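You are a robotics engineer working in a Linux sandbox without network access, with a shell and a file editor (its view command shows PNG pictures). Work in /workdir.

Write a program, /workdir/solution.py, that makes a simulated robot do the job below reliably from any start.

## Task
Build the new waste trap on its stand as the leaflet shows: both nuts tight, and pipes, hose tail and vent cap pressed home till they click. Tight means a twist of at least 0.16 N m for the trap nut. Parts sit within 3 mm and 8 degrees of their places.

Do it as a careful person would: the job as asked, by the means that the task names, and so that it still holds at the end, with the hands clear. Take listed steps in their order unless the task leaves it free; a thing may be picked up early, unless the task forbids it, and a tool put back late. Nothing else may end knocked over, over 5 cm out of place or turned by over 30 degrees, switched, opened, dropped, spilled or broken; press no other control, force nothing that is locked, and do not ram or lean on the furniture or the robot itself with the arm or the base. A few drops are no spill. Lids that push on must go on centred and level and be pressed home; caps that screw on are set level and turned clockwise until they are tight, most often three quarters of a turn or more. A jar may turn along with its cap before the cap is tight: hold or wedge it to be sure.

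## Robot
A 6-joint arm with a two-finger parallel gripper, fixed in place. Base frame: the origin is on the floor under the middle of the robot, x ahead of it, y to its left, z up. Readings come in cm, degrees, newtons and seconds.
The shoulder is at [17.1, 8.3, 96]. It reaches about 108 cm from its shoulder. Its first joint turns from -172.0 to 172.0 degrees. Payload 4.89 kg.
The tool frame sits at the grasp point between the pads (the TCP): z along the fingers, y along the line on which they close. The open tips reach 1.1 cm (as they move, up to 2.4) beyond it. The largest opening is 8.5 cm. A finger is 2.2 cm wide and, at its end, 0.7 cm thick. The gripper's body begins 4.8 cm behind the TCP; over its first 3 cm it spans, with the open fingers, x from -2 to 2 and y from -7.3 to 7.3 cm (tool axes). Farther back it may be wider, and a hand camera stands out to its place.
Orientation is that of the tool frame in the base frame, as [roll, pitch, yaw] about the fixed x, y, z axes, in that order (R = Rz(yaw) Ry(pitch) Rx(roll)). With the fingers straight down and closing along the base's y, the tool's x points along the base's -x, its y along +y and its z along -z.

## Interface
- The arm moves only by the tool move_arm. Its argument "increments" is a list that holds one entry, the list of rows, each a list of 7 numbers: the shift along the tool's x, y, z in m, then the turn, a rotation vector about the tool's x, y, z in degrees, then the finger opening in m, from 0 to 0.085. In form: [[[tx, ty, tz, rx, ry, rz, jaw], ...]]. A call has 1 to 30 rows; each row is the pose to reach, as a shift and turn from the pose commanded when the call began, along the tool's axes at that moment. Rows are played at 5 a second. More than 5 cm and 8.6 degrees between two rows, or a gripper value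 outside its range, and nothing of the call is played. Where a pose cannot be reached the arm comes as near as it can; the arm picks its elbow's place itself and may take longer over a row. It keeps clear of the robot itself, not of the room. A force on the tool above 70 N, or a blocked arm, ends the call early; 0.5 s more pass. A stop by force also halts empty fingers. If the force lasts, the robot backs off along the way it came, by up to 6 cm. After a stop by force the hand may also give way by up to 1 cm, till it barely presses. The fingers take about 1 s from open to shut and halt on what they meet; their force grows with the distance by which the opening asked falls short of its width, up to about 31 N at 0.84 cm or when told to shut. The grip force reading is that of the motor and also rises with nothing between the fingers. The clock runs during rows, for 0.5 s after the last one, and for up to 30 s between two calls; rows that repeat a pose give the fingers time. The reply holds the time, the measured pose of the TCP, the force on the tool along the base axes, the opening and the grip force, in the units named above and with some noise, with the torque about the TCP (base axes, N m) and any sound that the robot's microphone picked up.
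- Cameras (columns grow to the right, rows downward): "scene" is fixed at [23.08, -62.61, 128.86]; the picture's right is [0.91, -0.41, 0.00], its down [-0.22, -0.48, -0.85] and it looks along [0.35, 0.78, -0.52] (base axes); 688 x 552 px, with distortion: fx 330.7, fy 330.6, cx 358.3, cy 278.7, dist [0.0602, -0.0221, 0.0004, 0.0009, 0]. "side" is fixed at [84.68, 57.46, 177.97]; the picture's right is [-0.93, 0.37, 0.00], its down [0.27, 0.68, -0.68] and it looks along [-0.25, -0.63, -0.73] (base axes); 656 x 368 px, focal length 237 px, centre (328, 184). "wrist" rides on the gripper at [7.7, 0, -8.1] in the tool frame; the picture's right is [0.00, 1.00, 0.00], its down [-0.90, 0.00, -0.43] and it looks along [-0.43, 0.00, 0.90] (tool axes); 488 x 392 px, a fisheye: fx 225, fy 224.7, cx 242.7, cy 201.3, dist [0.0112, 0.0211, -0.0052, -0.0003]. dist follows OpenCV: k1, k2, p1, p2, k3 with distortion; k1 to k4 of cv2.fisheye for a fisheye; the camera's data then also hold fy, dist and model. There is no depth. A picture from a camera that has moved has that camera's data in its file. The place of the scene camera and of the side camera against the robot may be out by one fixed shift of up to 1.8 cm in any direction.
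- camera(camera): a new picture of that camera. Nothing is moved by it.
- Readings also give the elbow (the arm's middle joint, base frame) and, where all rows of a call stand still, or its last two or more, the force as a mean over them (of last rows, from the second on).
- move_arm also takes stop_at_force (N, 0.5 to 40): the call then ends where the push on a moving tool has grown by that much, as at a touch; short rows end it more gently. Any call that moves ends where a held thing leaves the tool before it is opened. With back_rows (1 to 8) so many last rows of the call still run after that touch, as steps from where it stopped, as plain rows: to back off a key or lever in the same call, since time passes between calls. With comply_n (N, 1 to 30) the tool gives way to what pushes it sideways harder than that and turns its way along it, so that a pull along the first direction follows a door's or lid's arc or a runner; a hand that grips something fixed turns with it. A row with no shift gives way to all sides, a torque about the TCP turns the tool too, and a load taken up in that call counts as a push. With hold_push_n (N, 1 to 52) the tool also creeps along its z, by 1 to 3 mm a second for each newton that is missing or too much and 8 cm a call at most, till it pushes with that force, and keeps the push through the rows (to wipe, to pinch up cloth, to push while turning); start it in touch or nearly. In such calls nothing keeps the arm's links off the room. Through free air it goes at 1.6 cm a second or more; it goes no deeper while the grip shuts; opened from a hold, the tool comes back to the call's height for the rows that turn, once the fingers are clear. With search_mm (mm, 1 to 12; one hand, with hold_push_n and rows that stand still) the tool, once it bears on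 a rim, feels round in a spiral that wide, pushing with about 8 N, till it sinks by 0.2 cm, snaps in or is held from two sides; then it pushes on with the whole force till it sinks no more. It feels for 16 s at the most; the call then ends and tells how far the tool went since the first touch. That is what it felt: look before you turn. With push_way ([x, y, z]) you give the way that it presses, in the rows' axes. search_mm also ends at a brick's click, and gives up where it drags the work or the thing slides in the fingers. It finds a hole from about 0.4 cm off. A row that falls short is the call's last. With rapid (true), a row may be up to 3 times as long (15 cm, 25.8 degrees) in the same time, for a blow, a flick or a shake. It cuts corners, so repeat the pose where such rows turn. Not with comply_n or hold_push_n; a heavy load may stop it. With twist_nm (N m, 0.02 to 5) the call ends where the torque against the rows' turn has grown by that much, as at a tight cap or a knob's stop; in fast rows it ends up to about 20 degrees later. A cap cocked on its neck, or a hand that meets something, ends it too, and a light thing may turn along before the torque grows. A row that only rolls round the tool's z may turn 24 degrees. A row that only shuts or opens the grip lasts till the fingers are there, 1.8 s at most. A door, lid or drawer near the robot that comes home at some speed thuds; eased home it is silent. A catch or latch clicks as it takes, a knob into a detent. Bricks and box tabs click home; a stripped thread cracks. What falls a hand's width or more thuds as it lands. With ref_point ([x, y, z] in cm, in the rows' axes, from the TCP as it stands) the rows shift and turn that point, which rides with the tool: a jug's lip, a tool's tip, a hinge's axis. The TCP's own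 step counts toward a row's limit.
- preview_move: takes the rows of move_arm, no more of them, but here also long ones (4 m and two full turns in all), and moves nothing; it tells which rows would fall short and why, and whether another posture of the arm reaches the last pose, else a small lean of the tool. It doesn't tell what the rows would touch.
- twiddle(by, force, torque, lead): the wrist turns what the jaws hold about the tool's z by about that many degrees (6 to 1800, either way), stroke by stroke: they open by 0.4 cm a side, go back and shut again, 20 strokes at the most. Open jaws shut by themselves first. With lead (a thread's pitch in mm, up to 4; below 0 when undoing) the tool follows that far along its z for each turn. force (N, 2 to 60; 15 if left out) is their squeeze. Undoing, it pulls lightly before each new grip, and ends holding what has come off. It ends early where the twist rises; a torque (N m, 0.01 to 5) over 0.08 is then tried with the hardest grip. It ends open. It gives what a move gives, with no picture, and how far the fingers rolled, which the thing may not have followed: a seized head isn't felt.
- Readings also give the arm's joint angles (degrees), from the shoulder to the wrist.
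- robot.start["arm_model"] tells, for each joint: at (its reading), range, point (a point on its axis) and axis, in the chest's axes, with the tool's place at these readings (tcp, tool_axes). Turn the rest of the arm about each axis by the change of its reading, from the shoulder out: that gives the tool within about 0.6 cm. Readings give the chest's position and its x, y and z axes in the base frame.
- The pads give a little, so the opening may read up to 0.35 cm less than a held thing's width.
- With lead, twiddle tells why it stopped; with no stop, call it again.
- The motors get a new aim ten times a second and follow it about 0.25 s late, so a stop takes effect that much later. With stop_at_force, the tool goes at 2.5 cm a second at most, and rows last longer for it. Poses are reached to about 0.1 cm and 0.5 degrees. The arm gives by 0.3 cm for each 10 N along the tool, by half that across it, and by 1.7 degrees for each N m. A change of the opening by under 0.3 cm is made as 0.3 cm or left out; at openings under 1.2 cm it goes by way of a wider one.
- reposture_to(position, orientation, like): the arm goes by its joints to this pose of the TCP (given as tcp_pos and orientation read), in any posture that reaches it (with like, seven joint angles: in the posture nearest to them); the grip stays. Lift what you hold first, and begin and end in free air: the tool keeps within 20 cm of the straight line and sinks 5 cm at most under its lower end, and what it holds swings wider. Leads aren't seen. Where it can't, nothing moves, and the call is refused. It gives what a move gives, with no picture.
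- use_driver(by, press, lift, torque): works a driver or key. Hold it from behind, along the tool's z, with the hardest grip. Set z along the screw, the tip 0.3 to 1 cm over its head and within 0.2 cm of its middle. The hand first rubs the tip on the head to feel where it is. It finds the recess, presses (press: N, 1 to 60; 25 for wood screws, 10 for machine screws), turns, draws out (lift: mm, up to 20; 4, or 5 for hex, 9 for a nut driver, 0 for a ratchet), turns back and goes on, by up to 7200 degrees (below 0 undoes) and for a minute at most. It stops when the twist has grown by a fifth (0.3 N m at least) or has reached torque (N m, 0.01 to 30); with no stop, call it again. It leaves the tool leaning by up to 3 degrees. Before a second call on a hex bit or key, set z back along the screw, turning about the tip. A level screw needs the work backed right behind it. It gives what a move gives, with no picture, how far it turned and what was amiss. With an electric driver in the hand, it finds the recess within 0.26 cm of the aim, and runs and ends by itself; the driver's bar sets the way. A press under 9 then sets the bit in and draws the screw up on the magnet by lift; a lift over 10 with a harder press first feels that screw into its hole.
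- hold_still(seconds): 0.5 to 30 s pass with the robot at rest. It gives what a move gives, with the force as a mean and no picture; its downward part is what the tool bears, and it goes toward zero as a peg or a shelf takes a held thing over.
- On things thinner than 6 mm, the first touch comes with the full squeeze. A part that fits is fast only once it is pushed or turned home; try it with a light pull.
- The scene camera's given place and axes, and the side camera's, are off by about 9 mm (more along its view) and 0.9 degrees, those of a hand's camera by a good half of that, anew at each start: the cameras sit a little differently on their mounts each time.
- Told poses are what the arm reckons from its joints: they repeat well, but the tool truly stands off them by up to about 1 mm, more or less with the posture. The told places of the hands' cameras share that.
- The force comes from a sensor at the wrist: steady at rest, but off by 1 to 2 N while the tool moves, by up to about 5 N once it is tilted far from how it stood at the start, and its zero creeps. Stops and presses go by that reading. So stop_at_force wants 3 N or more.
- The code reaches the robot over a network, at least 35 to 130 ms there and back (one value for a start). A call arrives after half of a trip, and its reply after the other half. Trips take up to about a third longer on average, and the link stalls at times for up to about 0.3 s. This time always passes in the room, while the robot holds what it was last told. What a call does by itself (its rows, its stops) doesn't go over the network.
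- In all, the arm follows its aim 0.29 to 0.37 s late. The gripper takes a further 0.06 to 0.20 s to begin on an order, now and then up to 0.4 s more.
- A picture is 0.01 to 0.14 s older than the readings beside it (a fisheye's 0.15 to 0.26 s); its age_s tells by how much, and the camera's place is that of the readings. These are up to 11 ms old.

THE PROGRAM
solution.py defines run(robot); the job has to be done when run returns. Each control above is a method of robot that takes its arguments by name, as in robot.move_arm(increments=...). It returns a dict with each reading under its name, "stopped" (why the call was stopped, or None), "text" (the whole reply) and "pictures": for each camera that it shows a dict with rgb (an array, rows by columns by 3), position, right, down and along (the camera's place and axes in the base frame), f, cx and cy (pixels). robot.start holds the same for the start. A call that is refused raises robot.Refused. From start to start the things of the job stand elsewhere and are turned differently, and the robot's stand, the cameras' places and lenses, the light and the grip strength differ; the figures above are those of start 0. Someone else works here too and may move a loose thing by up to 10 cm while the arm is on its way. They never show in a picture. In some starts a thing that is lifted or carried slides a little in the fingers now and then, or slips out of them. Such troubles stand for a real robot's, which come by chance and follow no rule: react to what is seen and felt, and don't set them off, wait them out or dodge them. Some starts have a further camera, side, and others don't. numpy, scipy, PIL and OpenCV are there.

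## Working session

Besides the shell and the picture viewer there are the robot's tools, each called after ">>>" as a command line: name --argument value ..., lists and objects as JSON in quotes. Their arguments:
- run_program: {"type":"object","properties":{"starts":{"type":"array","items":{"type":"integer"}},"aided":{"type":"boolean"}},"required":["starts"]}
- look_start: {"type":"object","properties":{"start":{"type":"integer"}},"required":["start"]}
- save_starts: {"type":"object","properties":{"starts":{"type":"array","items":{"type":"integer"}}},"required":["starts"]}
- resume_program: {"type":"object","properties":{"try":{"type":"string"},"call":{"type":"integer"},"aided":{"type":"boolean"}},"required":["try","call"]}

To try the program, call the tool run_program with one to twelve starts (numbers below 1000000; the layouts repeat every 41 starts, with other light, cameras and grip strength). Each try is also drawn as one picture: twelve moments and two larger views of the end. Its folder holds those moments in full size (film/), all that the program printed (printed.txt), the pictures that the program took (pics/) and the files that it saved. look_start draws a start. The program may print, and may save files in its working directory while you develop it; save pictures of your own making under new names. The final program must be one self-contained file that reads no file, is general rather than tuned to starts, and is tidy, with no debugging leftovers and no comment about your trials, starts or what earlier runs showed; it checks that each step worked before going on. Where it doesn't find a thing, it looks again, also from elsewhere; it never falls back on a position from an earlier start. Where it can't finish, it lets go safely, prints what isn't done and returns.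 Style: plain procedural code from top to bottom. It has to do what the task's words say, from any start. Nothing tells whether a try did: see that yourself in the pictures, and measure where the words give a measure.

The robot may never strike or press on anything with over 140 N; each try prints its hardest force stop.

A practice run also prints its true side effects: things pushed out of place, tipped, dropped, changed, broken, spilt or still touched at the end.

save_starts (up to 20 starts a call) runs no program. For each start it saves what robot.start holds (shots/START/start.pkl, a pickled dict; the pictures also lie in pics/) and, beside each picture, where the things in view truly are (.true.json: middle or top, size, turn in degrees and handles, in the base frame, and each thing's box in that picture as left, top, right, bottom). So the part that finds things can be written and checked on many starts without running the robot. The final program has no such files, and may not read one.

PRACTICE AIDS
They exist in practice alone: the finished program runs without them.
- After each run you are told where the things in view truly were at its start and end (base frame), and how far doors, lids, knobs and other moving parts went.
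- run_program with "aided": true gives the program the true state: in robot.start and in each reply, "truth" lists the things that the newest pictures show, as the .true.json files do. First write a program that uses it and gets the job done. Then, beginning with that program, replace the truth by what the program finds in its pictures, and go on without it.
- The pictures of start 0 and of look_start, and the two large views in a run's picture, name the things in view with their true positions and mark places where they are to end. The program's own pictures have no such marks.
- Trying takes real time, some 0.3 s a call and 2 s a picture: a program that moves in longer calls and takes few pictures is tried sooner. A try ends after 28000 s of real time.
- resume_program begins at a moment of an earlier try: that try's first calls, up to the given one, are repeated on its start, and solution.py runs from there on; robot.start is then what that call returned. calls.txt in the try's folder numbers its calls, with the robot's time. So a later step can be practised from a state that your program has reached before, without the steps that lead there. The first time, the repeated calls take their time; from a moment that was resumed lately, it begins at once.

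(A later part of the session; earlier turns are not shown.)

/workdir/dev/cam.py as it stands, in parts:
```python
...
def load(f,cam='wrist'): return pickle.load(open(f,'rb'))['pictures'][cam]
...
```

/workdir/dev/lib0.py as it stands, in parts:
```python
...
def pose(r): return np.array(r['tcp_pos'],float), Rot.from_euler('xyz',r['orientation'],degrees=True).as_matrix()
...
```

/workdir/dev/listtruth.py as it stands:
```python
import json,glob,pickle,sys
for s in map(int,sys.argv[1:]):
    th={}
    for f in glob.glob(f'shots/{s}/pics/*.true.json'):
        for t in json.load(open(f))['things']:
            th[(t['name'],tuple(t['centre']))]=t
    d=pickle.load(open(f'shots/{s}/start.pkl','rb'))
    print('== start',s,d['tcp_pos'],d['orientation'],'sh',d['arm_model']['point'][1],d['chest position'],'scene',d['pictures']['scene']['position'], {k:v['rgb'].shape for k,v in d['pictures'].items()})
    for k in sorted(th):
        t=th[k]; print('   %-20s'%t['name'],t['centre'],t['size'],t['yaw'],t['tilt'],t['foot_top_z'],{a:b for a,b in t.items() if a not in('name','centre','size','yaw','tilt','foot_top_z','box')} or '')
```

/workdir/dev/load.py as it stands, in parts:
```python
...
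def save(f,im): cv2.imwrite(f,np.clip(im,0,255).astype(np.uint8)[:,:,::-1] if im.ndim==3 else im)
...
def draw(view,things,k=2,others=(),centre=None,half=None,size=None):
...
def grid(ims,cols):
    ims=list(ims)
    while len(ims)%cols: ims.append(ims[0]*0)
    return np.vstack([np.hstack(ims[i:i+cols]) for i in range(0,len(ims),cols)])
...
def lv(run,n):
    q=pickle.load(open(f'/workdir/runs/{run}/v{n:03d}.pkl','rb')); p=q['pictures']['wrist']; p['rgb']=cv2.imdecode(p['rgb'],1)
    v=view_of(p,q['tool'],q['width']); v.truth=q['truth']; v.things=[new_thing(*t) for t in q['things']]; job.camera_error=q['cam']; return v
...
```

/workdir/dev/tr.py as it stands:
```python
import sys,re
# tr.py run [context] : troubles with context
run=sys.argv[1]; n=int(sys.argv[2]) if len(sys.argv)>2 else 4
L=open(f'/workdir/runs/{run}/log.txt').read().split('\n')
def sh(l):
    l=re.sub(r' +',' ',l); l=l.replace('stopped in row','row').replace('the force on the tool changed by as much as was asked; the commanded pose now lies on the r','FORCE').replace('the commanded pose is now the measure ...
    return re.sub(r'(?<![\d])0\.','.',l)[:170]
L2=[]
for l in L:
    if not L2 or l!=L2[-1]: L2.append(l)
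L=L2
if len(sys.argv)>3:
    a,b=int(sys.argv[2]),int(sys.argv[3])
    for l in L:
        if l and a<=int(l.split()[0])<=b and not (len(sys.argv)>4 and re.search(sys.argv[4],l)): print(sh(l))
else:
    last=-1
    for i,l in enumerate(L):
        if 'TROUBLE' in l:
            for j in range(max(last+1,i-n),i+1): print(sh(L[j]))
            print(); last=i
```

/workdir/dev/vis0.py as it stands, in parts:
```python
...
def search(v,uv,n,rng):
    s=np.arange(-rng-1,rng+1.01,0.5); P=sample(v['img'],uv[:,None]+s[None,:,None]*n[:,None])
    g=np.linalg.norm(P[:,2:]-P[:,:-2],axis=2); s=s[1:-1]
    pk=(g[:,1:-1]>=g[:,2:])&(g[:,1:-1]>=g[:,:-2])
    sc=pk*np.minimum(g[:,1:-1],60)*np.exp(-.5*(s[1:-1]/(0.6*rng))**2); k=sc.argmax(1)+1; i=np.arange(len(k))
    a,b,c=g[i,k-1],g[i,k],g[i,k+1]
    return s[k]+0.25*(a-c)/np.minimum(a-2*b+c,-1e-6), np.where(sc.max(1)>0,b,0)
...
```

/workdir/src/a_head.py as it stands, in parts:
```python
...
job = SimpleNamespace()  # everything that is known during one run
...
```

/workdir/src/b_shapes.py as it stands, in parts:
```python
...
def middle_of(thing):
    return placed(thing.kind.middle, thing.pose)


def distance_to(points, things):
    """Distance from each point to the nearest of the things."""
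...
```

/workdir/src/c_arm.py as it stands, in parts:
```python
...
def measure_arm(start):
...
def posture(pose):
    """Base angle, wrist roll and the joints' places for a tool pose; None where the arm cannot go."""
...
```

```bash
cd /workdir; cat dev/slide.py; python3 dev/slide.py 019 | head -60; cat > /tmp/b.py <<'E'
import glob,re,sys
import numpy as np
rows={}
for f in sorted(sum((glob.glob(f'/workdir/runs/{a}*/log.txt') for a in sys.argv[1:]),[])):
    run=f.split('/')[-2]; L=open(f).read().split('\n'); name=None
    i=0; cur=None
    for l in L:
        if '=====' in l: name=l.split('=====')[1].split('call')[0].strip().replace('inlet seal','seal').replace('outlet seal','seal').replace('inlet nut','nut').replace('outlet nut','nut')
        m=re.search(r'plan .* lean (\d+)/(\d+)',l)
        if m: lean=m.group(1)+'/'+m.group(2); cur=None
        m=re.search(r'held .* ERR \[(.*?)\] tilt (\d+)',l)
        if m: last=(np.array(m.group(1).split(),float),int(m.group(2)),l.split()[1])
        if ' peck ' in l:
            if cur is None: cur=[run[9:],lean,last,0]; rows.setdefault(name,[]).append(cur)
            cur[3]+=1
for n,r in rows.items():
    print(n)
    print('  '+' | '.join('%s %s %s e(%.2f %.2f %.2f) t%d p%d'%(a,c[2],b,*c[0],c[1],d) for a,b,c,d in r).replace('0.','.'))
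E
python3 /tmp/b.py 019
```

```text
import sys,re,glob,numpy as np
for f in sorted(sum((glob.glob(f'/workdir/runs/{a}*/log.txt') for a in sys.argv[1:]),[])):
    name=''
    for l in open(f):
        if ' grip ' in l: name=l.split('grip')[1].rsplit(' ',2)[0]
        m=re.search(r'held \[(.*?)\] \[(.*?)\] sh (\S+) n (\d+) (?:ERR \[(.*?)\] tilt (\S+))?',l)
        if m:
            a,b=[np.array(x.split(),float) for x in m.groups()[:2]]; e=np.array((m.group(5) or '0 0 -.12').split(),float)+[0,0,.12]
            if np.abs(a).max()>.15 or np.abs(b).max()>4 or float(m.group(3))<.65 or np.abs(e).max()>.22: print(f.split('/')[-2],name,re.sub(' +',' ',l.strip()))
019_start10  nut 302 v49 held [-0.05 0.05 -0.02] [ 2.06 -1.1 0. ] sh 0.63 n 99 ERR [ 0.07 0.05 -0.16] tilt 1 yaw -147.0
019_start12  vent cap 1212 v157 held [-0.01 -0.01 0.05] [-0.27 0.69 0. ] sh 0.86 n 40 ERR [0.02 0.03 0.12] tilt 180 yaw 87.0
019_start12  vent cap 1217 v158 held [-0.06 0.03 0.03] [-0.09 -1.06 0. ] sh 0.96 n 41 ERR [0.02 0.04 0.15] tilt 179 yaw 93.0
019_start12  vent cap 1219 v159 held [-0. -0.01 0. ] [-0.6 0.63 -0.02] sh 0.89 n 41 ERR [0.01 0.03 0.15] tilt 179 yaw 93.0
019_start12  vent cap 1264 v160 held [-0.03 0.02 0.01] [ 0.73 -0.28 -0. ] sh 0.88 n 40 ERR [0.01 0.05 0.14] tilt 179 yaw 93.0
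019_start12  vent cap 1404 v171 held [-0.04 0.04 -0.03] [-0.58 -0.18 0.02] sh 0.77 n 41 ERR [0.05 0.04 0.13] tilt 180 yaw 97.0
019_start12  vent cap 1601 v185 held [ 0.01 -0.04 0.03] [ 0.08 -0.1 0. ] sh 0.93 n 41 ERR [-0.04 0.09 0.2 ] tilt 180 yaw 114.0
019_start12  vent cap 1654 v188 held [-0.02 0.04 -0.04] [-0.14 -0.18 -0.01] sh 0.83 n 41 ERR [-0.01 0.03 0.13] tilt 179 yaw 109.0
019_start12  vent cap 1699 v189 held [-0. 0.01 0.02] [0.28 0.05 0. ] sh 0.80 n 39 ERR [-0.04 0.03 0.15] tilt 180 yaw 109.0
019_start12  vent cap 1803 v201 held [-0.03 -0.02 0.04] [-0.52 0.43 -0.02] sh 0.90 n 40 ERR [-0.04 0.05 0.11] tilt 178 yaw 124.0
019_start12  vent cap 1849 v202 held [-0.02 -0. -0.02] [ 0. 0.77 -0.03] sh 0.94 n 40 ERR [-0.09 0.12 0.11] tilt 178 yaw 124.0
019_start12  vent cap 1990 v214 held [ 0.04 -0.06 0. ] [-2.62 -3.38 0.05] sh 0.80 n 41 ERR [-0.03 0.09 0.12] tilt 180 yaw 108.0
019_start12  vent cap 2176 v227 held [-0.01 0.02 0.04] [-0.84 -0.14 0.01] sh 0.96 n 39 ERR [-0.01 0. 0.18] tilt 180 yaw 123.0
019_start12  vent cap 2181 v228 held [-0.06 0.01 0.04] [ 0.36 0.07 -0. ] sh 0.96 n 42 ERR [-0.02 0.08 0.12] tilt 179 yaw 114.0
019_start12  vent cap 2370 v241 held [0.07 0.02 0.1 ] [-0.24 -2.72 -0.04] sh 0.62 n 41 ERR [0.05 0.14 0.08] tilt 180 yaw 100.0
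019_start12  vent cap 2431 v251 held [0.04 0.03 0.05] [ 3.66 -2.59 0.02] sh 0.80 n 42 ERR [0.11 0.02 0.18] tilt 180 yaw 94.0
019_start12  vent cap 2532 v263 held [-0.04 0.07 -0.06] [ 0.51 -0.01 0.82] sh 0.60 n 35 ERR [-0.07 0.05 -0.03] tilt 96 yaw 123.0
019_start12  vent cap 2669 v276 held [-0.05 0.02 0.01] [-2.66 -5.78 -2.78] sh 0.66 n 47 ERR [-0.02 -0.01 -0.19] tilt 1 yaw -120.0
019_start12  strainer 2859 v309 held [0.13 0.03 0.04] [-0.95 -1.58 0.05] sh 0.75 n 18 ERR [-0.19 0.08 0.12] tilt 1 yaw 104.0
019_start13  outlet tee 648 v84 held [-0.02 -0.02 0.05] [ 0.49 0.91 -0.15] sh 0.63 n 68 ERR [-0.01 0.04 -0.01] tilt 1 yaw 171.0
019_start13  outlet tee 662 v86 held [ 0.04 -0.02 0.01] [0.33 0.27 0.18] sh 0.57 n 66 ERR [-0.03 0.03 0.02] tilt 0 yaw 171.0
019_start2  vent cap 975 v137 held [-0.01 -0.05 -0.02] [0.02 0.07 0.48] sh 0.94 n 38 ERR [0.21 0. 0.13] tilt 1 yaw -127.0
019_start2  vent cap 977 v138 held [0.03 0.01 0. ] [0.01 0.28 0.15] sh 0.92 n 31 ERR [ 0.25 -0.02 0.04] tilt 1 yaw -127.0
019_start2  vent cap 987 v139 held [ 0.01 -0. -0.01] [-0. -0.76 -0.2 ] sh 0.87 n 16 ERR [ 0.23 -0.04 0.04] tilt 2 yaw -127.0
019_start28  inlet pipe 420 v60 held [-0.47 -0.05 0.05] [0.08 2.58 0.8 ] sh 0.75 n 100 ERR [-0.07 0.1 -0.15] tilt 2 yaw -170.0
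019_start28  outlet tee 616 v79 held [-0.02 0. 0.02] [-0.13 -0.3 1.23] sh 0.57 n 63 ERR [-0.06 0.02 -0.13] tilt 90 yaw -137.0
019_start28  outlet tee 623 v80 held [-0.01 -0.02 0.04] [0.41 0.67 0.19] sh 0.64 n 67 ERR [-0.04 0.15 -0.04] tilt 0 yaw 170.0
019_start28  outlet tee 625 v81 held [-0.01 0. 0.03] [0.17 0.08 0.08] sh 0.60 n 67 ERR [-0.11 0.09 -0.05] tilt 1 yaw 170.0
019_start28  outlet tee 636 v82 held [0.03 0. 0.01] [0.07 0.14 0.57] sh 0.59 n 72 ERR [-0.1 0.12 -0.06] tilt 1 yaw 170.0
019_start28  hose tail 852 v115 held [-0.01 0.03 -0.39] [-0.19 11.09 -0.55] sh 0.54 n 41 ERR [ 0.17 -0.04 -0.14] tilt 112 yaw 63.0
019_start28  hose tail 903 v120 held [0. 0.06 0.1 ] [ 0.01 -0.87 -0.02] sh 0.91 n 55 ERR [ 0.24 -0.04 -0.17] tilt 1 yaw 121.0
019_start28  hose tail 905 v121 held [0. 0.02 0.02] [-0.03 -0.24 0.13] sh 0.88 n 54 ERR [ 0.24 -0.04 -0.11] tilt 2 yaw 120.0
019_start28  hose tail 958 v122 held [-0.03 0.01 0.02] [ 0.14 -0.14 -0.5 ] sh 0.87 n 54 ERR [ 0.3 -0.12 -0.11] tilt 2 yaw 120.0
019_start28  hose tail 979 v123 held [-0.01 0.02 0.02] [-0.02 0.33 0.08] sh 0.85 n 39 ERR [ 0.34 -0.09 -0.1 ] tilt 1 yaw 121.0
019_start3  nut 358 v51 held [ 0.03 -0. -0.04] [ 0.05 0.72 -0.01] sh 0.77 n 84 ERR [-0.06 0.23 -0.21] tilt 0 yaw 170.0
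019_start3  outlet tee 601 v75 held [-0.03 -0.01 0.01] [-0.04 -0.29 0.61] sh 0.64 n 63 ERR [-0.05 0.09 -0.06] tilt 90 yaw -113.0
019_start3  outlet tee 607 v76 held [-0.05 -0.01 -0.01] [0.09 0.52 0.03] sh 0.62 n 65 ERR [ 0. 0.1 -0.05] tilt 1 yaw -169.0
019_start3  outlet tee 610 v77 held [-0.04 0.01 0.02] [ 0.67 -0.29 0.6 ] sh 0.62 n 66 ERR [-0.08 0.15 -0.04] tilt 1 yaw -169.0
019_start40  nut 314 v51 held [ 0.02 -0.01 -0.04] [ 0.08 0.39 -0. ] sh 0.82 n 69 ERR [ 0.07 -0.25 -0.09] tilt 0 yaw 160.0
019_start40  outlet tee 574 v80 held [-0.02 -0.01 -0.03] [ 0.92 -0.63 0.2 ] sh 0.67 n 73 ERR [-0.04 -0.11 0.11] tilt 0 yaw -169.0
019_start40  vent float 727 v104 held [-0.01 -0.05 0.02] [ 0.01 -0.55 -0.28] sh 0.96 n 20 ERR [ 0.23 -0.08 -0.04] tilt 6 yaw -150.0
019_start5  outlet tee 640 v79 held [-0.08 -0.02 -0.02] [ 0.24 -0.15 0.09] sh 0.80 n 96 ERR [-0.19 -0.29 -0.21] tilt 4 yaw -71.0
019_start5  outlet tee 684 v80 held [-0.04 0.04 0.08] [0.2 0.12 0.83] sh 0.81 n 92 ERR [-0.24 -0.3 -0.23] tilt 5 yaw -72.0
019_start5  vent cap 1174 v140 held [-0.03 0.05 0.08] [-0.55 0.04 -0. ] sh 0.91 n 43 ERR [-0.08 0.04 -0.38] tilt 0 yaw 13.0
019_start5  vent cap 1178 v141 held [-0.02 0.03 0.03] [ 0.56 -0.19 0.03] sh 0.87 n 43 ERR [-0.16 -0.01 -0.35] tilt 0 yaw 12.0
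019_start5  vent cap 1188 v143 held [-0.05 0.01 0.01] [-0.74 -0.19 -0. ] sh 0.90 n 43 ERR [-0.16 -0.03 -0.41] tilt 0 yaw 12.0
019_start6  outlet tee 677 v89 held [-0.05 0.02 -0.02] [-3.13 0.9 0.86] sh 0.74 n 50 ERR [-0.11 -0.07 0.14] tilt 0 yaw -151.0
019_start6  outlet tee 679 v90 held [-0. 0. -0.01] [-0.53 -0.01 -0.09] sh 0.94 n 52 ERR [-0.07 -0.05 0.11] tilt 1 yaw -148.0
019_start6  outlet tee 691 v91 held [-0.03 -0.03 0.01] [-0.21 -0.49 0.6 ] sh 0.91 n 21 ERR [-0.09 -0.05 0.11] tilt 0 yaw -148.0
019_start7  seal 104 v21 held [ 0.01 0.04 -0.02] [-0.11 -0.83 -0.04] sh 0.92 n 52 ERR [ 0.02 -0.25 -0.1 ] tilt 1 yaw -89.0
019_start7  seal 151 v28 held [-0.1 0.02 -0.15] [3.46 1.46 0.01] sh 0.92 n 53 ERR [-0.03 -0.23 -0.16] tilt 5 yaw -90.0
019_start7  nut 198 v37 held [0.01 0.07 0. ] [ 1.32 -0.65 0.01] sh 0.61 n 90 ERR [ 0.03 -0.13 -0.11] tilt 0 yaw 0.0
019_start7  nut 323 v49 held [-0. -0.06 -0.59] [0.73 0.3 0. ] sh 0.76 n 86 ERR [-0.07 -0.25 -0.03] tilt 1 yaw -118.0
019_start7  nut 326 v50 held [ 0.02 0.02 -0.04] [ 0.36 -0.32 0. ] sh 0.81 n 88 ERR [-0.14 -0.27 -0.07] tilt 1 yaw -118.0
019_start7  nut 350 v51 held [-0.01 0. -0.18] [-0.97 -0.29 -0.03] sh 0.73 n 81 ERR [-0.07 -0.22 -0.16] tilt 0 yaw -118.0
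019_start7  inlet pipe 475 v60 held [-0.06 -0.01 0.02] [ 0.2 0.17 -0.02] sh 0.85 n 76 ERR [ 0.13 -0.25 -0.06] tilt 0 yaw 31.0
019_start7  inlet pipe 487 v62 held [ 0.02 -0.01 0. ] [ 0.01 0.14 -0.09] sh 0.90 n 53 ERR [ 0.14 -0.24 -0.02] tilt 1 yaw 30.0
019_start7  outlet tee 659 v85 held [-0.03 0.04 -0.05] [-0.04 -0.22 -0.42] sh 0.81 n 51 ERR [ 0.05 -0.2 0.15] tilt 0 yaw 170.0
019_start7  outlet tee 674 v87 held [-0.01 0.01 0.05] [ 0.52 -0.15 -0.27] sh 0.96 n 37 ERR [ 0.02 -0.11 0.17] tilt 0 yaw 172.0
019_start7  vent float 850 v112 held [-0.11 -0.06 -0.56] [ -0.78 -42.3 -0.32] sh 0.88 n 27 ERR [ 0.09 -0.24 0.48] tilt 0 yaw -85.0
seal
  10 v21 0/0 e(.04 .08 -.09) t0 p1 | 10 v30 0/0 e(.04 -.00 -.14) t1 p1 | 12 v21 0/0 e(-.01 -.01 -.15) t1 p1 | 12 v30 0/0 e(-.03 .02 -.13) t0 p1 | 13 v21 0/0 e(-.10 .01 -.14) t0 p1 | 13 v30 0/0 e(-.03 .05 -.13) t0 p1 | 2 v21 0/0 e(.08 .00 -.08) t1 p1 | 2 v30 0/0 e(.07 .01 -.11) t1 p1 | 28 v21 0/0 e(-.01 .05 -.24) t1 p1 | 28 v30 0/0 e(-.10 -.02 -.20) t0 p1 | 3 v21 0/0 e(-.06 .06 -.23) t0 p1 | 3 v30 0/0 e(-.02 .11 -.18) t1 p1 | 40 v21 0/0 e(.02 -.02 -.05) t0 p1 | 40 v30 0/0 e(-.10 -.09 -.15) t0 p1 | 5 v21 0/0 e(-.02 -.06 -.16) t2 p1 | 5 v30 0/0 e(-.11 -.01 -.24) t1 p1 | 6 v21 0/0 e(-.03 -.02 -.07) t0 p1 | 6 v30 0/0 e(-.07 -.01 -.04) t0 p1 | 7 v21 0/0 e(.02 -.25 -.10) t1 p1 | 7 v30 0/0 e(.06 -.20 -.12) t1 p1 | 8 v21 0/0 e(-.03 -.02 -.16) t1 p1 | 8 v30 0/0 e(-.06 .05 -.12) t0 p9 | 9 v21 0/0 e(-.02 -.07 -.18) t1 p1 | 9 v30 0/0 e(-.03 -.02 -.24) t1 p1
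nut
  10 v39 0/0 e(-.03 -.01 -.12) t1 p1 | 10 v50 0/0 e(-.02 .10 -.12) t2 p1 | 12 v39 0/0 e(-.12 -.10 -.04) t1 p1 | 12 v50 0/0 e(.05 -.01 -.10) t1 p3 | 13 v39 0/0 e(-.09 -.05 -.12) t0 p1 | 13 v50 0/0 e(-.09 .01 -.12) t1 p1 | 2 v39 1/0 e(-.04 .05 .05) t1 p1 | 2 v50 7/15 e(-.10 .04 .07) t2 p1 | 28 v39 0/0 e(-.01 -.09 -.12) t1 p1 | 28 v50 0/0 e(-.04 -.10 -.17) t1 p1 | 3 v39 0/0 e(.03 -.05 -.10) t1 p8 | 3 v50 0/0 e(-.09 .19 -.16) t1 p1 | 40 v39 0/0 e(.01 -.12 -.23) t1 p1 | 40 v50 0/0 e(-.02 -.22 -.08) t1 p2 | 5 v39 0/0 e(.04 -.15 -.19) t0 p9 | 5 v51 0/0 e(-.22 .11 -.16) t1 p1 | 6 v39 0/0 e(-.08 .09 -.05) t1 p3 | 6 v59 0/0 e(.07 -.21 -.03) t0 p1 | 7 v39 0/0 e(-.01 -.14 .04) t1 p1 | 7 v50 0/0 e(-.14 -.27 -.07) t1 p4 | 8 v40 1/0 e(-.17 -.02 -.16) t2 p2 | 8 v51 0/0 e(-.11 .10 -.07) t1 p1 | 9 v39 0/0 e(-.04 -.01 -.15) t1 p1 | 9 v50 0/0 e(-.08 -.08 -.11) t1 p1
inlet pipe
  10 v61 39/45 e(-.07 .07 -.02) t1 p1 | 12 v69 24/60 e(-.07 .06 -.06) t0 p2 | 13 v69 16/90 e(.02 .05 -.05) t1 p5 | 2 v61 0/0 e(.07 -.01 -.03) t0 p1 | 28 v61 40/45 e(-.11 .03 -.13) t1 p10 | 3 v61 31/75 e(.05 -.00 -.05) t0 p2 | 40 v61 41/45 e(.03 -.18 -.08) t0 p1 | 5 v62 40/45 e(-.06 .02 -.21) t1 p1 | 6 v70 25/60 e(-.09 .07 -.05) t0 p10 | 7 v61 37/60 e(.16 -.22 -.05) t0 p1 | 8 v62 40/45 e(.11 -.31 -.11) t6 p14 | 9 v73 18/75 e(.26 -.03 -.00) t0 p1
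outlet tee
  10 v80 0/0 e(.01 .07 -.11) t0 p1 | 12 v85 0/0 e(-.07 -.01 -.04) t1 p1 | 13 v85 44/45 e(-.06 .13 .03) t1 p1 | 2 v77 33/60 e(.02 .03 .00) t2 p1 | 28 v81 45/45 e(-.11 .09 -.05) t1 p1 | 3 v77 44/45 e(-.08 .15 -.04) t1 p1 | 40 v79 45/45 e(-.07 -.13 .05) t0 p2 | 5 v78 52/45 e(-.19 -.20 -.19) t2 p14 | 5 v92 45/45 e(.05 -.04 -.15) t1 p1 | 6 v90 15/75 e(-.07 -.05 .11) t1 p1 | 7 v86 34/60 e(.05 -.18 .08) t0 p1 | 8 v83 45/45 e(-.06 -.16 -.02) t1 p1 | 8 v118 45/45 e(.03 -.06 -.17) t1 p1 | 9 v86 35/45 e(-.06 -.22 .02) t1 p1
check valve
  10 v93 0/0 e(.07 .08 -.14) t1 p1 | 12 v114 8/75 e(.22 .09 -.03) t172 p14 | 13 v107 25/60 e(.01 .03 -.07) t2 p1 | 2 v93 0/0 e(.15 -.05 -.13) t2 p1 | 28 v97 0/0 e(-.05 -.06 -.30) t3 p1 | 3 v93 0/0 e(-.02 -.00 -.31) t2 p1 | 40 v95 0/0 e(.03 -.12 -.16) t3 p1 | 5 v105 18/75 e(-.01 .04 -.10) t2 p1 | 6 v112 0/0 e(-.03 -.07 -.18) t2 p1 | 7 v102 15/15 e(.04 -.19 -.21) t1 p1 | 8 v144 12/75 e(-.05 .04 -.18) t178 p1 | 9 v102 14/15 e(.03 .51 .07) t36 p10 | 9 v142 29/60 e(-.01 -.01 -.02) t177 p1
vent float
  10 v102 0/0 e(.03 .03 -.29) t1 p1 | 12 v131 0/0 e(-.04 .09 -.21) t0 p1 | 13 v116 15/15 e(.00 .10 -.16) t0 p1 | 2 v102 0/0 e(.01 -.02 -.03) t2 p1 | 28 v106 0/0 e(.04 -.00 -.29) t1 p1 | 3 v102 0/0 e(-.05 .09 -.14) t0 p1 | 40 v104 4/90 e(.23 -.08 -.04) t6 p2 | 5 v114 0/0 e(-.03 -.05 -.21) t0 p10 | 6 v121 0/0 e(-.06 -.09 -.13) t1 p1 | 7 v111 0/0 e(.01 -.20 -.11) t1 p1 | 7 v124 22/60 e(-.07 -.17 .10) t177 p1 | 8 v153 5/75 e(-.12 .12 -.04) t1 p1 | 9 v151 1/0 e(.01 -.06 -.14) t1 p1
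hose tail
  10 v111 16/75 e(.05 .09 -.05) t0 p1 | 12 v140 45/45 e(-.09 .00 -.10) t0 p1 | 13 v125 2/90 e(.10 .03 -.09) t1 p1 | 13 v146 0/0 e(.01 -.00 -.12) t0 p1 | 2 v129 14/75 e(.13 -.07 .05) t1 p1 | 28 v121 13/75 e(.24 -.04 -.11) t2 p11 | 3 v111 45/45 e(-.06 .01 -.14) t0 p2 | 40 v113 45/45 e(-.03 -.15 -.08) t1 p1 | 5 v124 45/45 e(.01 -.07 -.22) t2 p1 | 6 v130 44/60 e(-.01 -.00 .03) t1 p1 | 7 v133 36/45 e(.09 -.16 -.13) t1 p1 | 8 v162 0/90 e(.61 -.14 .24) t3 p16 | 8 v176 29/60 e(-.05 .07 -.22) t2 p1 | 9 v160 16/75 e(.54 -.21 .12) t0 p16
vent cap
  10 v120 0/0 e(.03 .06 -.12) t1 p1 | 12 v159 0/0 e(.01 .03 .15) t179 p14 | 12 v173 0/0 e(.04 .08 -.10) t179 p14 | 12 v187 0/0 e(.02 .08 .06) t180 p14 | 12 v201 0/0 e(-.04 .05 .11) t178 p14 | 12 v215 1/0 e(-.13 .10 -.02) t176 p14 | 12 v229 0/0 e(.02 .05 .10) t179 p14 | 12 v275 46/45 e(-.01 .02 -.10) t1 p1 | 13 v155 0/0 e(-.01 .02 -.23) t0 p1 | 2 v138 15/90 e(.25 -.02 .04) t1 p1 | 28 v140 15/15 e(.02 -.07 -.24) t0 p1 | 3 v129 0/0 e(.03 .13 -.22) t2 p1 | 40 v122 0/0 e(.04 -.12 -.16) t1 p1 | 5 v142 0/0 e(-.11 -.01 -.33) t0 p1 | 6 v139 0/0 e(-.03 -.02 -.14) t0 p1 | 7 v148 15/75 e(.24 -.08 -.07) t2 p16 | 8 v185 0/0 e(-.11 -.01 -.26) t2 p1 | 9 v177 15/15 e(.01 -.06 -.19) t0 p1
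gasket
  10 v129 0/0 e(.01 .07 -.09) t1 p1 | 12 v290 0/0 e(-.01 .03 -.06) t1 p1 | 13 v164 0/0 e(-.03 .05 -.10) t1 p1 | 2 v147 0/0 e(.08 -.01 -.05) t1 p1 | 28 v153 3/0 e(-.00 .05 -.29) t1 p1 | 3 v138 0/0 e(-.02 .11 -.18) t1 p1 | 40 v131 0/0 e(-.05 -.04 -.18) t1 p1 | 5 v151 0/0 e(-.04 -.04 -.30) t1 p1 | 6 v148 0/0 e(-.06 .02 -.11) t1 p1 | 7 v159 0/0 e(.04 -.13 -.09) t2 p1 | 8 v194 0/0 e(-.01 -.01 -.21) t1 p1 | 9 v186 0/0 e(.01 .02 -.16) t1 p1
bowl
  10 v138 0/0 e(.07 .05 -.16) t1 p3 | 12 v299 0/0 e(-.11 -.03 -.14) t1 p1 | 13 v173 15/15 e(-.03 .03 -.09) t1 p7 | 2 v166 0/0 e(.06 -.08 .00) t0 p1 | 28 v180 30/30 e(.12 .12 -.21) t0 p1 | 3 v147 15/15 e(-.03 .14 -.15) t1 p1 | 40 v158 19/45 e(-.08 -.06 -.10) t2 p1 | 5 v160 0/0 e(-.06 -.03 -.27) t1 p1 | 6 v157 0/0 e(-.13 -.10 -.13) t0 p1 | 7 v168 15/15 e(.08 -.14 -.05) t0 p1 | 8 v203 0/0 e(-.02 -.07 -.13) t0 p1 | 9 v195 0/0 e(.01 -.07 -.16) t1 p1
strainer
  10 v147 0/0 e(.02 -.01 -.08) t1 p1 | 12 v308 23/0 e(-.05 .07 -.19) t0 p1 | 13 v182 0/0 e(-.01 -.02 -.13) t1 p1 | 2 v175 0/0 e(.04 -.04 -.08) t1 p1 | 28 v198 1/0 e(-.04 .04 -.28) t1 p1 | 3 v162 0/0 e(-.00 .09 -.29) t1 p1 | 40 v173 0/0 e(-.02 -.07 -.23) t1 p1 | 5 v169 0/0 e(-.05 -.06 -.23) t1 p1 | 6 v166 0/0 e(-.06 .00 .01) t1 p1 | 7 v177 0/0 e(.05 -.09 -.11) t1 p1 | 8 v212 0/0 e(.03 .06 -.24) t1 p1 | 9 v204 0/0 e(.04 .01 -.12) t0 p1Exception ignored on flushing sys.stdout:
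BrokenPipeError: [Errno 32] Broken pipe
```

```bash
cd /workdir; cat > /tmp/a.py <<'E'
exec(open('/workdir/dev/load.py').read())
ims=[]
for run,n,name in [('019_start8',160,'hose tail'),('019_start8',162,'hose tail'),('019_start9',160,'hose tail'),('019_start28',121,'hose tail'),('019_start7',148,'vent cap'),('019_start2',138,'vent cap'),('019_start12',114,'check valve'),('019_start9',102,'check valve'),('019_start5',78,'outlet tee'),('019_start8',62,'inlet pipe'),('019_start7',112,'vent float'),('019_start28',115,'hose tail')]:
    v=lv(run,n); p=min([t for t in v.things if t.name==name],key=lambda t:np.linalg.norm(middle_of(t)-v.tool[0]))
    ims.append(draw(v,[p],centre=middle_of(p),half=4 if name not in('outlet tee','inlet pipe') else 7,size=380))
save('/tmp/o.png',grid(ims,4))
E
python3 /tmp/a.py
```

```text
(no output)
```

View /tmp/o.png

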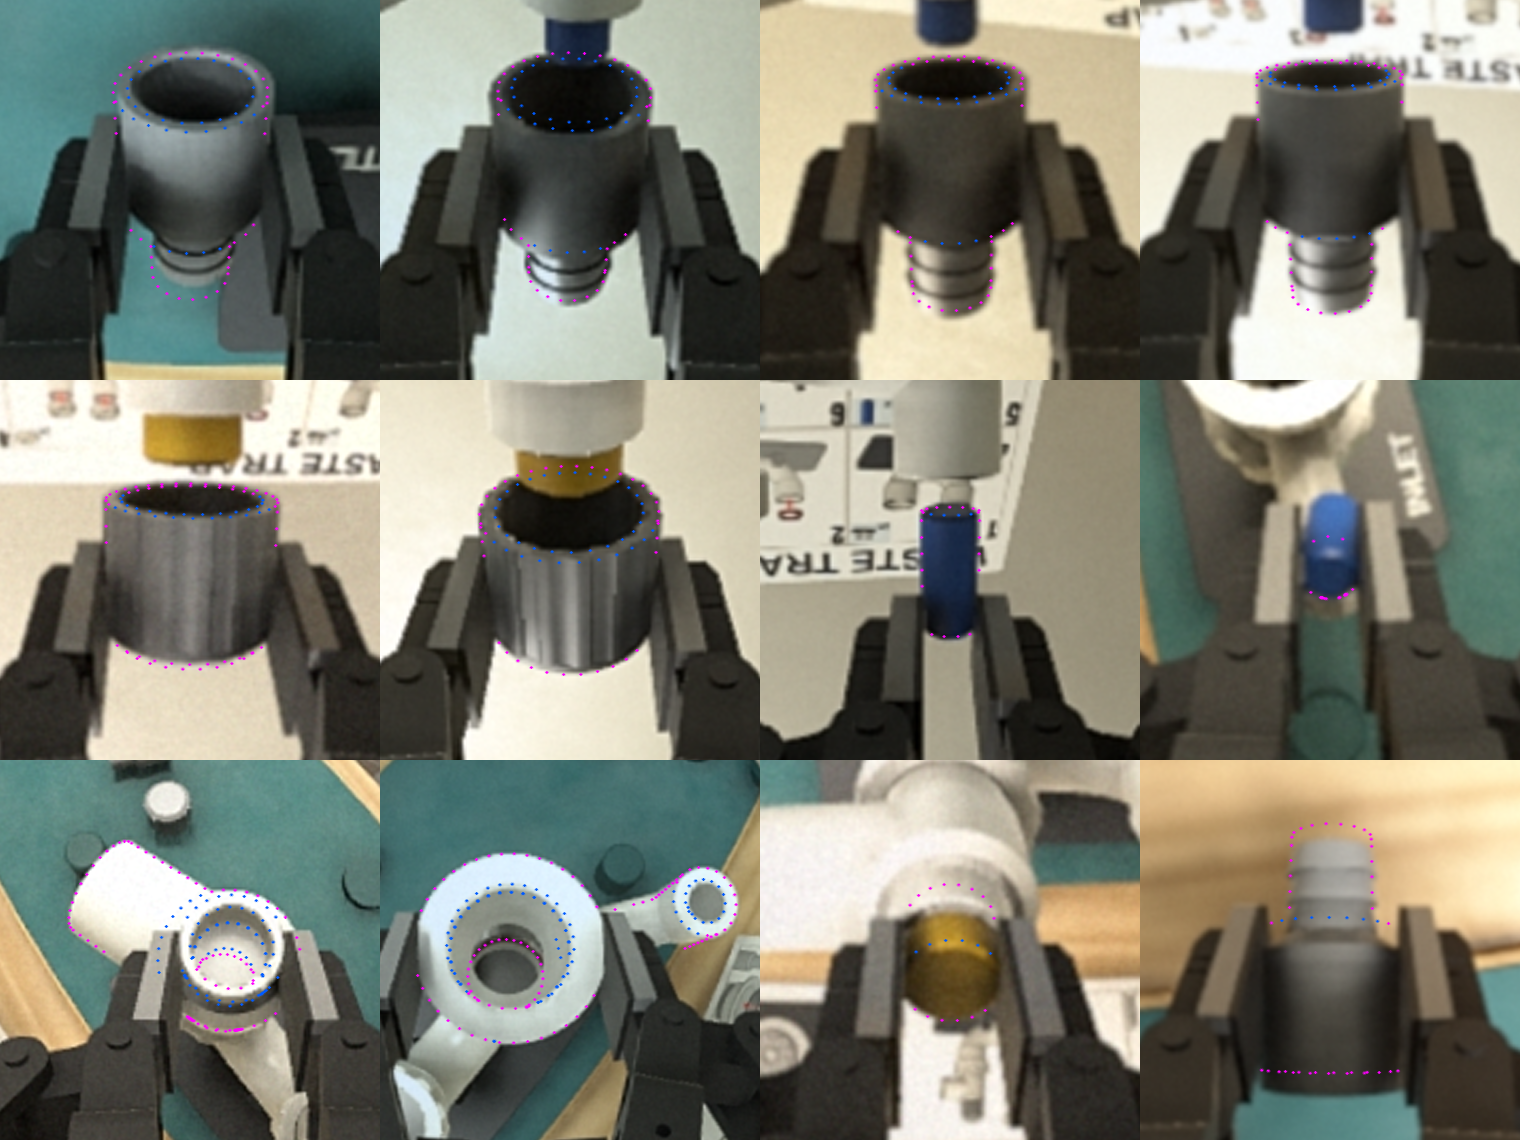

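```bash
cd /workdir; cat > /tmp/a.py <<'E'
exec(open('/workdir/dev/load.py').read())
import pickle
def rep(s,n,pos=None,rot=None):
    measure_arm(pickle.load(open(f'/workdir/shots/{s}/start.pkl','rb')))
    v=lv(f'019_start{s}',n); tool=(np.array(pos) if pos else v.tool[0],v.tool[1]); j=posture(tool)
    root=j.knuckle-j.across*job.arm.side
    print(s,n,'root',root,'knuckle',j.knuckle,'wrist',j.wrist,'elbow',j.elbow,'across',j.across)
    P=np.array([root-j.across*k for k in (0,2,4,6)]+[j.knuckle+j.link*k for k in (0,3,6)]+[j.wrist-tool[1][:,2]*k for k in (0,3,6)]+list(np.linspace(root,j.elbow,8)[1:5]))
    for t in v.things:
        d=distance_to(P,[t])
        if d.min()<7.5: print('   ',t.name,t.pose[0],d)
rep(8,162,[70.89,15.55,94.6]); rep(13,69,[86.67,14.91,94.]); rep(28,159,[94.41,41.42,84.24]); rep(40,151,[94.43,49.15,77])
for n in (91,92,93): rep(8,n)
E
python3 /tmp/a.py; python3 dev/tr.py 019_start13 495 525;python3 dev/tr.py 019_start6 5 | head -20; python3 dev/tr.py 019_start9 6 | head -70
```

```text
8 162 root [51.14 10.42 84.33] knuckle [48.13 23.46 84.33] wrist [48.   23.43 94.33] elbow [ 39.11   7.64 121.54] across [-0.22  0.97  0.  ]
    board [67.59  5.98 74.92] [ 9.56  9.49  9.45  9.42 10.51  7.81  4.98 20.   20.83 21.95 15.11 20.68 26.26 31.84]
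13 69 root [ 64.14 -11.67  83.54] knuckle [66.77  1.46 83.54] wrist [66.51  1.51 93.54] elbow [ 42.72  -7.37 116.08] across [0.2  0.98 0.  ]
    board [82.57 11.04 74.98] [ 9.3   9.46  9.63  9.82  8.62  5.64  2.69 18.59 18.88 19.47 14.81 20.3  25.76 31.26]
    vent cap [70.2  -1.55 74.98] [11.54 13.23 14.99 16.8   6.27  3.85  2.67 15.82 16.16 16.95 15.41 20.05 25.05 30.25]
28 159 root [ 80.52  17.46 100.96] knuckle [ 77.46  30.5  100.96] wrist [ 86.27  32.57 105.24] elbow [ 44.09   8.92 112.63] across [-0.23  0.97  0.  ]
40 151 root [76.74 26.16 85.84] knuckle [72.09 38.72 85.84] wrist [78.41 41.06 93.24] elbow [ 44.87  14.38 105.39] across [-0.35  0.94  0.  ]
    board [77.55 15.89 74.99] [10.85 10.85 10.85 10.85  9.99  7.64  5.42 17.17 19.23 21.48 13.16 15.44 18.46 22.31]
    stand [83.02 15.91 85.96] [ 5.94  4.24  2.74  1.7  16.64 15.58 15.06 19.93 20.36 21.19  9.42 14.15 19.3  24.63]
    seal [83.02 20.51 85.54] [ 6.25  4.55  3.05  2.01 19.04 19.61 20.58 20.08 20.46 21.25  9.61 14.29 19.42 24.73]
    nut [83.02 20.51 84.79] [ 5.59  3.89  2.39  1.35 18.38 18.88 19.78 19.3  19.67 20.44  8.87 13.51 18.63 23.94]
    nut [83.02 11.31 84.79] [13.26 11.26  9.27  7.27 26.65 26.8  27.24 27.99 27.94 28.19 14.31 16.98 20.72 25.11]
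    inlet pipe [83.05 20.45 83.23] [ 6.07  4.89  3.39  2.33 15.55 16.92 18.67 14.21 14.49 15.34  9.28 12.98 17.54 22.55]
    check valve [83.23 26.69 89.61] [ 7.05  6.86  7.18  7.96 16.26 17.74 19.57 14.59 14.72 15.42 10.72 15.48 20.41 25.6 ]
    hose tail [83.23 26.69 90.01] [ 6.57  6.39  6.69  7.42 15.53 17.07 18.95 13.72 13.76 14.4   9.92 14.64 19.51 24.65]
    gasket [82.96 20.49 91.81] [ 8.38  7.3   6.57  6.23 19.58 20.79 22.33 18.48 18.23 18.44  9.46 12.91 17.38 22.31]
8 91 root [ 61.73  -6.18 121.09] knuckle [ 63.21   7.12 121.09] wrist [ 73.14   6.02 121.07] elbow [ 24.94  -2.1  133.99] across [0.11 0.99 0.  ]
8 92 root [ 42.87  -7.38 107.45] knuckle [ 45.49   5.75 107.45] wrist [ 53.11   4.23 113.75] elbow [ 17.45  -2.29 136.86] across [0.2  0.98 0.  ]
8 93 root [ 61.57  -6.28 121.1 ] knuckle [ 63.08   7.02 121.1 ] wrist [ 73.01   5.9  121.12] elbow [ 24.8   -2.12 134.06] across [0.11 0.99 0.  ]
 495 v69 short [-.01 .06 2.29] [ .1 -1.6 1.7]
 496 v69 short [-.01 .07 2.48] [ .6 -2.1 1.4]
 499 v69 peck [. . .]
 504 v69 > row 14: the arm was blocked (forearm on something outside); the commanded pose is now the measured [86.67 14.91 94.72] [ 3.1 -4.1 .4]
 504 v69 short [.02 .05 2.96] [ 3.1 -4.1 .4]
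 506 v69 short [.01 .06 2.6 ] [ .6 -2.1 2.4]
 508 v69 short [.01 .06 2.47] [ 1. -2.3 2. ]
 510 v69 > row 5: the arm was blocked (forearm on something outside); the commanded pose is now the measured o [86.67 14.94 94.4 ] [-1.1 -2.1 1.6]
 510 v69 short [.16 .05 2.66] [-1.1 -2.1 1.6]
 511 v69 peck [.1 . . ]
 516 v69 > row 18: the arm was blocked (forearm on something outside); the commanded pose is now the measured [86.97 14.89 93.99] [-2.2 -1. 2.4]
 516 v69 short [.2 .07 2.22] [-2.2 -1. 2.4]
 518 v69 short [.21 .06 2.3 ] [ .8 -2.1 1.4]
 521 v69 peck [-.1 . . ]
 287 v46 review nut [53.05 -3.33 76.04] tilt .0 sh .75 n 238 m 66 ERR [-.05 -.13 -.06] tilt 0 yaw -90.0
 287 v46 plan .20 lean 0/0 (5.72 7.22) tcp [. . 2.57] cam el 46
 290 v47 before grasp .71 120
 290 v47 final nut [53.05 -3.31 76.04] tilt .0 sh .75 n 358 m 65 ERR [-.05 -.11 -.06] tilt 0 yaw -90.0
 294 v47 > row 8: FORCEo [53.08 -3.36 78.75] [ . -.2 .7]
 294 v47 TROUBLE the fingers met something on their way in

 413 v59 held [-.06 .02 .02] [-.24 -.91 .95] sh .86 n 109 ERR [-.05 -.06 -.1 ] tilt 85 yaw 158.0
 419 v60 held [-.07 .03 .08] [-.57 1.2 -.18] sh .79 n 115 ERR [-.02 .1 -.17] tilt 1 yaw -149.0
 419 v60 built .60 103.00 [78.15 -4.05 85.94] .41
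 419 v60 aim [-.01 .09 -. ] [.16 .17 7.45]
 422 v61 held [ . -.02 -. ] [.45 .42 .19] sh .77 n 112 ERR [-.03 .11 -.15] tilt 0 yaw -149.0
 422 v61 built .17 56.00 [78.15 -4.05 85.94] .41
 422 v61 TROUBLE the stand has been moved

 776 v102 short [ .04 -.14 .7 ] [-1.9 -1.7 5. ]
 776 v103 held [-.02 .05 -.02] [ .21 .49 -.56] sh .61 n 11 ERR [ .01 .78 -.09] tilt 55 yaw -165.0
 779 v103 > None heard: thud [78.39 7.48 93.92] [-.5 -.1 -1. ]
 790 v105 built .52 520.00 [78.13 -4.02 85.94] -.69
 790 v105 inspect check valve [78.65 6.91 89.89] tilt 2.7 sh .86 n 27 m 7 ERR [ 3.05 -1.89 14.19] tilt 90 yaw -4.0
 790 v105 off [ .43 .16 -1.03] 2.65
 790 v105 TROUBLE the check valve does not sit in its place

 923 v128 plan aside 4.40 lean 30/30 (1.20 2.70) tcp [-2.07 -.7 1.66] cam el 74
 937 v129 before grasp .86 30
 937 v129 final check valve [75.56 8.74 75.63] tilt 90.8 sh .81 n 99 m 11 ERR [-.04 -.06 -.07] tilt 90 yaw -4.0
 942 v129 grip check valve 1.20 1.16
 944 v130 held [.02 .02 .03] [-.04 -.1 -.07] sh .74 n 17 ERR [-.05 -.06 -.04] tilt 90 yaw -5.0
 944 v130 aside 2.30 [ 72.62 -30.68 75.21] 30.00
 944 v130 TROUBLE there is no clear way

 948 v130 aside 2.30 [ 72.62 -30.68 75.21] 30.00
 948 v130 TROUBLE there is no clear way
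```

```bash
cd /workdir; ls runs/019_start8/film runs/019_start13/film; python3 dev/listtruth.py 8 | cut -c1-150; python3 dev/listtruth.py 13 | cut -c1-150
```

```text
runs/019_start13/film:
00_0s.png
01_39s.png
02_100s.png
03_139s.png
04_198s.png
05_308s.png
06_439s.png
07_676s.png
08_792s.png
09_925s.png
10_1140s.png
11_1283s.png

runs/019_start8/film:
00_0s.png
01_62s.png
02_114s.png
03_179s.png
04_280s.png
05_443s.png
06_607s.png
07_792s.png
08_982s.png
09_1213s.png
10_1493s.png
11_1752s.png
== start 8 [54.09, 18.11, 109.18] [-179.9, 0.0, -180.0] sh [4.67, 13.74, 0.0] [0.01, 0.0, 96.0] scene [ 23.94 -48.68 144.48] {'scene': (552, 688, 3), 
   basket strainer      [66.2, 35.0, 77.0] [5.1, 5.1, 3.8] -10.0 0 [75.1, 78.9] 
   blue check valve     [73.3, -7.6, 76.4] [1.2, 1.2, 2.7] -94.0 0 [75.1, 77.8] 
   hose tail            [65.9, -15.5, 76.5] [2.9, 2.9, 5.0] 7.0 90 [75.1, 78.0] 
   inlet pipe           [72.7, 23.8, 76.8] [9.9, 5.2, 8.6] -149.0 85 [72.9, 80.8] 
   outlet tee           [80.2, -17.6, 77.1] [7.3, 4.2, 10.6] -53.0 90 [74.9, 79.4] 
   red seal             [58.1, 1.4, 76.5] [4.4, 4.4, 0.9] -90.0 0 [76.1, 77.0] 
   red seal             [58.1, 10.6, 76.5] [4.4, 4.4, 0.9] -90.0 0 [76.1, 77.0] 
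   teal work board      [67.6, 6.0, 76.2] [84.0, 29.6, 4.5] -90.0 0 [74.0, 78.5] 
   trap bend stand      [73.1, 6.0, 80.6] [21.0, 12.0, 11.0] -90.0 0 [75.1, 86.1] 
   trap nut             [53.3, 39.9, 76.1] [5.7, 5.7, 2.1] 30.0 0 [75.1, 77.2] 
   trap nut             [54.8, -23.5, 76.1] [5.7, 5.7, 2.1] -158.0 0 [75.1, 77.2] 
   vent cap             [79.0, -35.2, 76.6] [3.5, 3.5, 3.1] -170.0 0 [75.1, 78.2] 
   waste bowl           [81.6, 41.2, 77.4] [8.0, 8.0, 4.6] 28.0 0 [75.1, 79.7] 
   waste gasket         [58.1, 29.5, 76.5] [5.2, 5.2, 0.8] -90.0 0 [76.1, 76.9] 
   yellow vent float    [85.0, -25.4, 75.0] [2.0, 2.0, 2.4] -86.0 90 [73.8, 76.2] 
== start 13 [52.24, -19.34, 102.32] [180.0, 0.0, -179.9] sh [14.54, 10.84, 0.0] [0.0, -0.0, 95.99] scene [ 40.6   48.19 144.27] {'scene': (552, 688, 3
   basket strainer      [73.1, 44.8, 77.0] [5.1, 5.1, 3.8] -144.0 0 [75.1, 78.9] 
   blue check valve     [66.4, 14.0, 74.6] [1.2, 1.2, 2.7] 97.0 90 [73.9, 75.3] 
   hose tail            [90.9, -23.0, 76.6] [2.9, 2.9, 5.0] -153.0 90 [74.7, 78.4] 
   inlet pipe           [92.2, 35.5, 77.3] [9.9, 5.2, 8.6] 152.0 71 [71.7, 82.9] 
   outlet tee           [82.3, -25.9, 77.1] [7.3, 4.2, 10.6] -108.0 90 [74.9, 79.4] 
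   red seal             [73.1, 6.4, 76.5] [4.4, 4.4, 0.9] -90.0 0 [76.1, 77.0] 
   red seal             [73.1, 15.6, 76.5] [4.4, 4.4, 0.9] -90.0 0 [76.1, 77.0] 
   trap nut             [68.4, 22.9, 76.1] [5.7, 5.7, 2.1] 14.0 0 [75.1, 77.2] 
   trap nut             [80.6, -9.8, 76.1] [5.7, 5.7, 2.1] -117.0 0 [75.1, 77.2] 
   vent cap             [70.2, -1.6, 76.6] [3.5, 3.5, 3.1] 94.0 0 [75.1, 78.2] 
   waste bowl           [88.5, 44.6, 77.5] [8.0, 8.0, 4.6] -90.0 1 [75.0, 79.9] 
   waste gasket         [73.1, 34.5, 76.5] [5.2, 5.2, 0.8] -90.0 0 [76.1, 76.9] 
   yellow vent float    [96.6, -18.6, 76.3] [2.0, 2.0, 2.4] 163.0 0 [75.1, 77.5] 
```

```bash
cd /workdir; python3 - <<'E'
import cv2,numpy as np
a=cv2.imread('runs/019_start8/film/09_1213s.png'); b=cv2.imread('runs/019_start8/film/07_792s.png')
print(a.shape)
cv2.imwrite('/tmp/o.png',np.vstack([cv2.resize(x[:, 60:580],None,fx=1.7,fy=1.7,interpolation=cv2.INTER_CUBIC) for x in (a,b)]))
E
ls runs/019_start8/pics | head -5; ls runs/019_start8/pics | wc -l
```

```text
(400, 640, 3)
000_scene.json
000_scene.png
000_side.json
000_side.png
000_wrist.json
436
```

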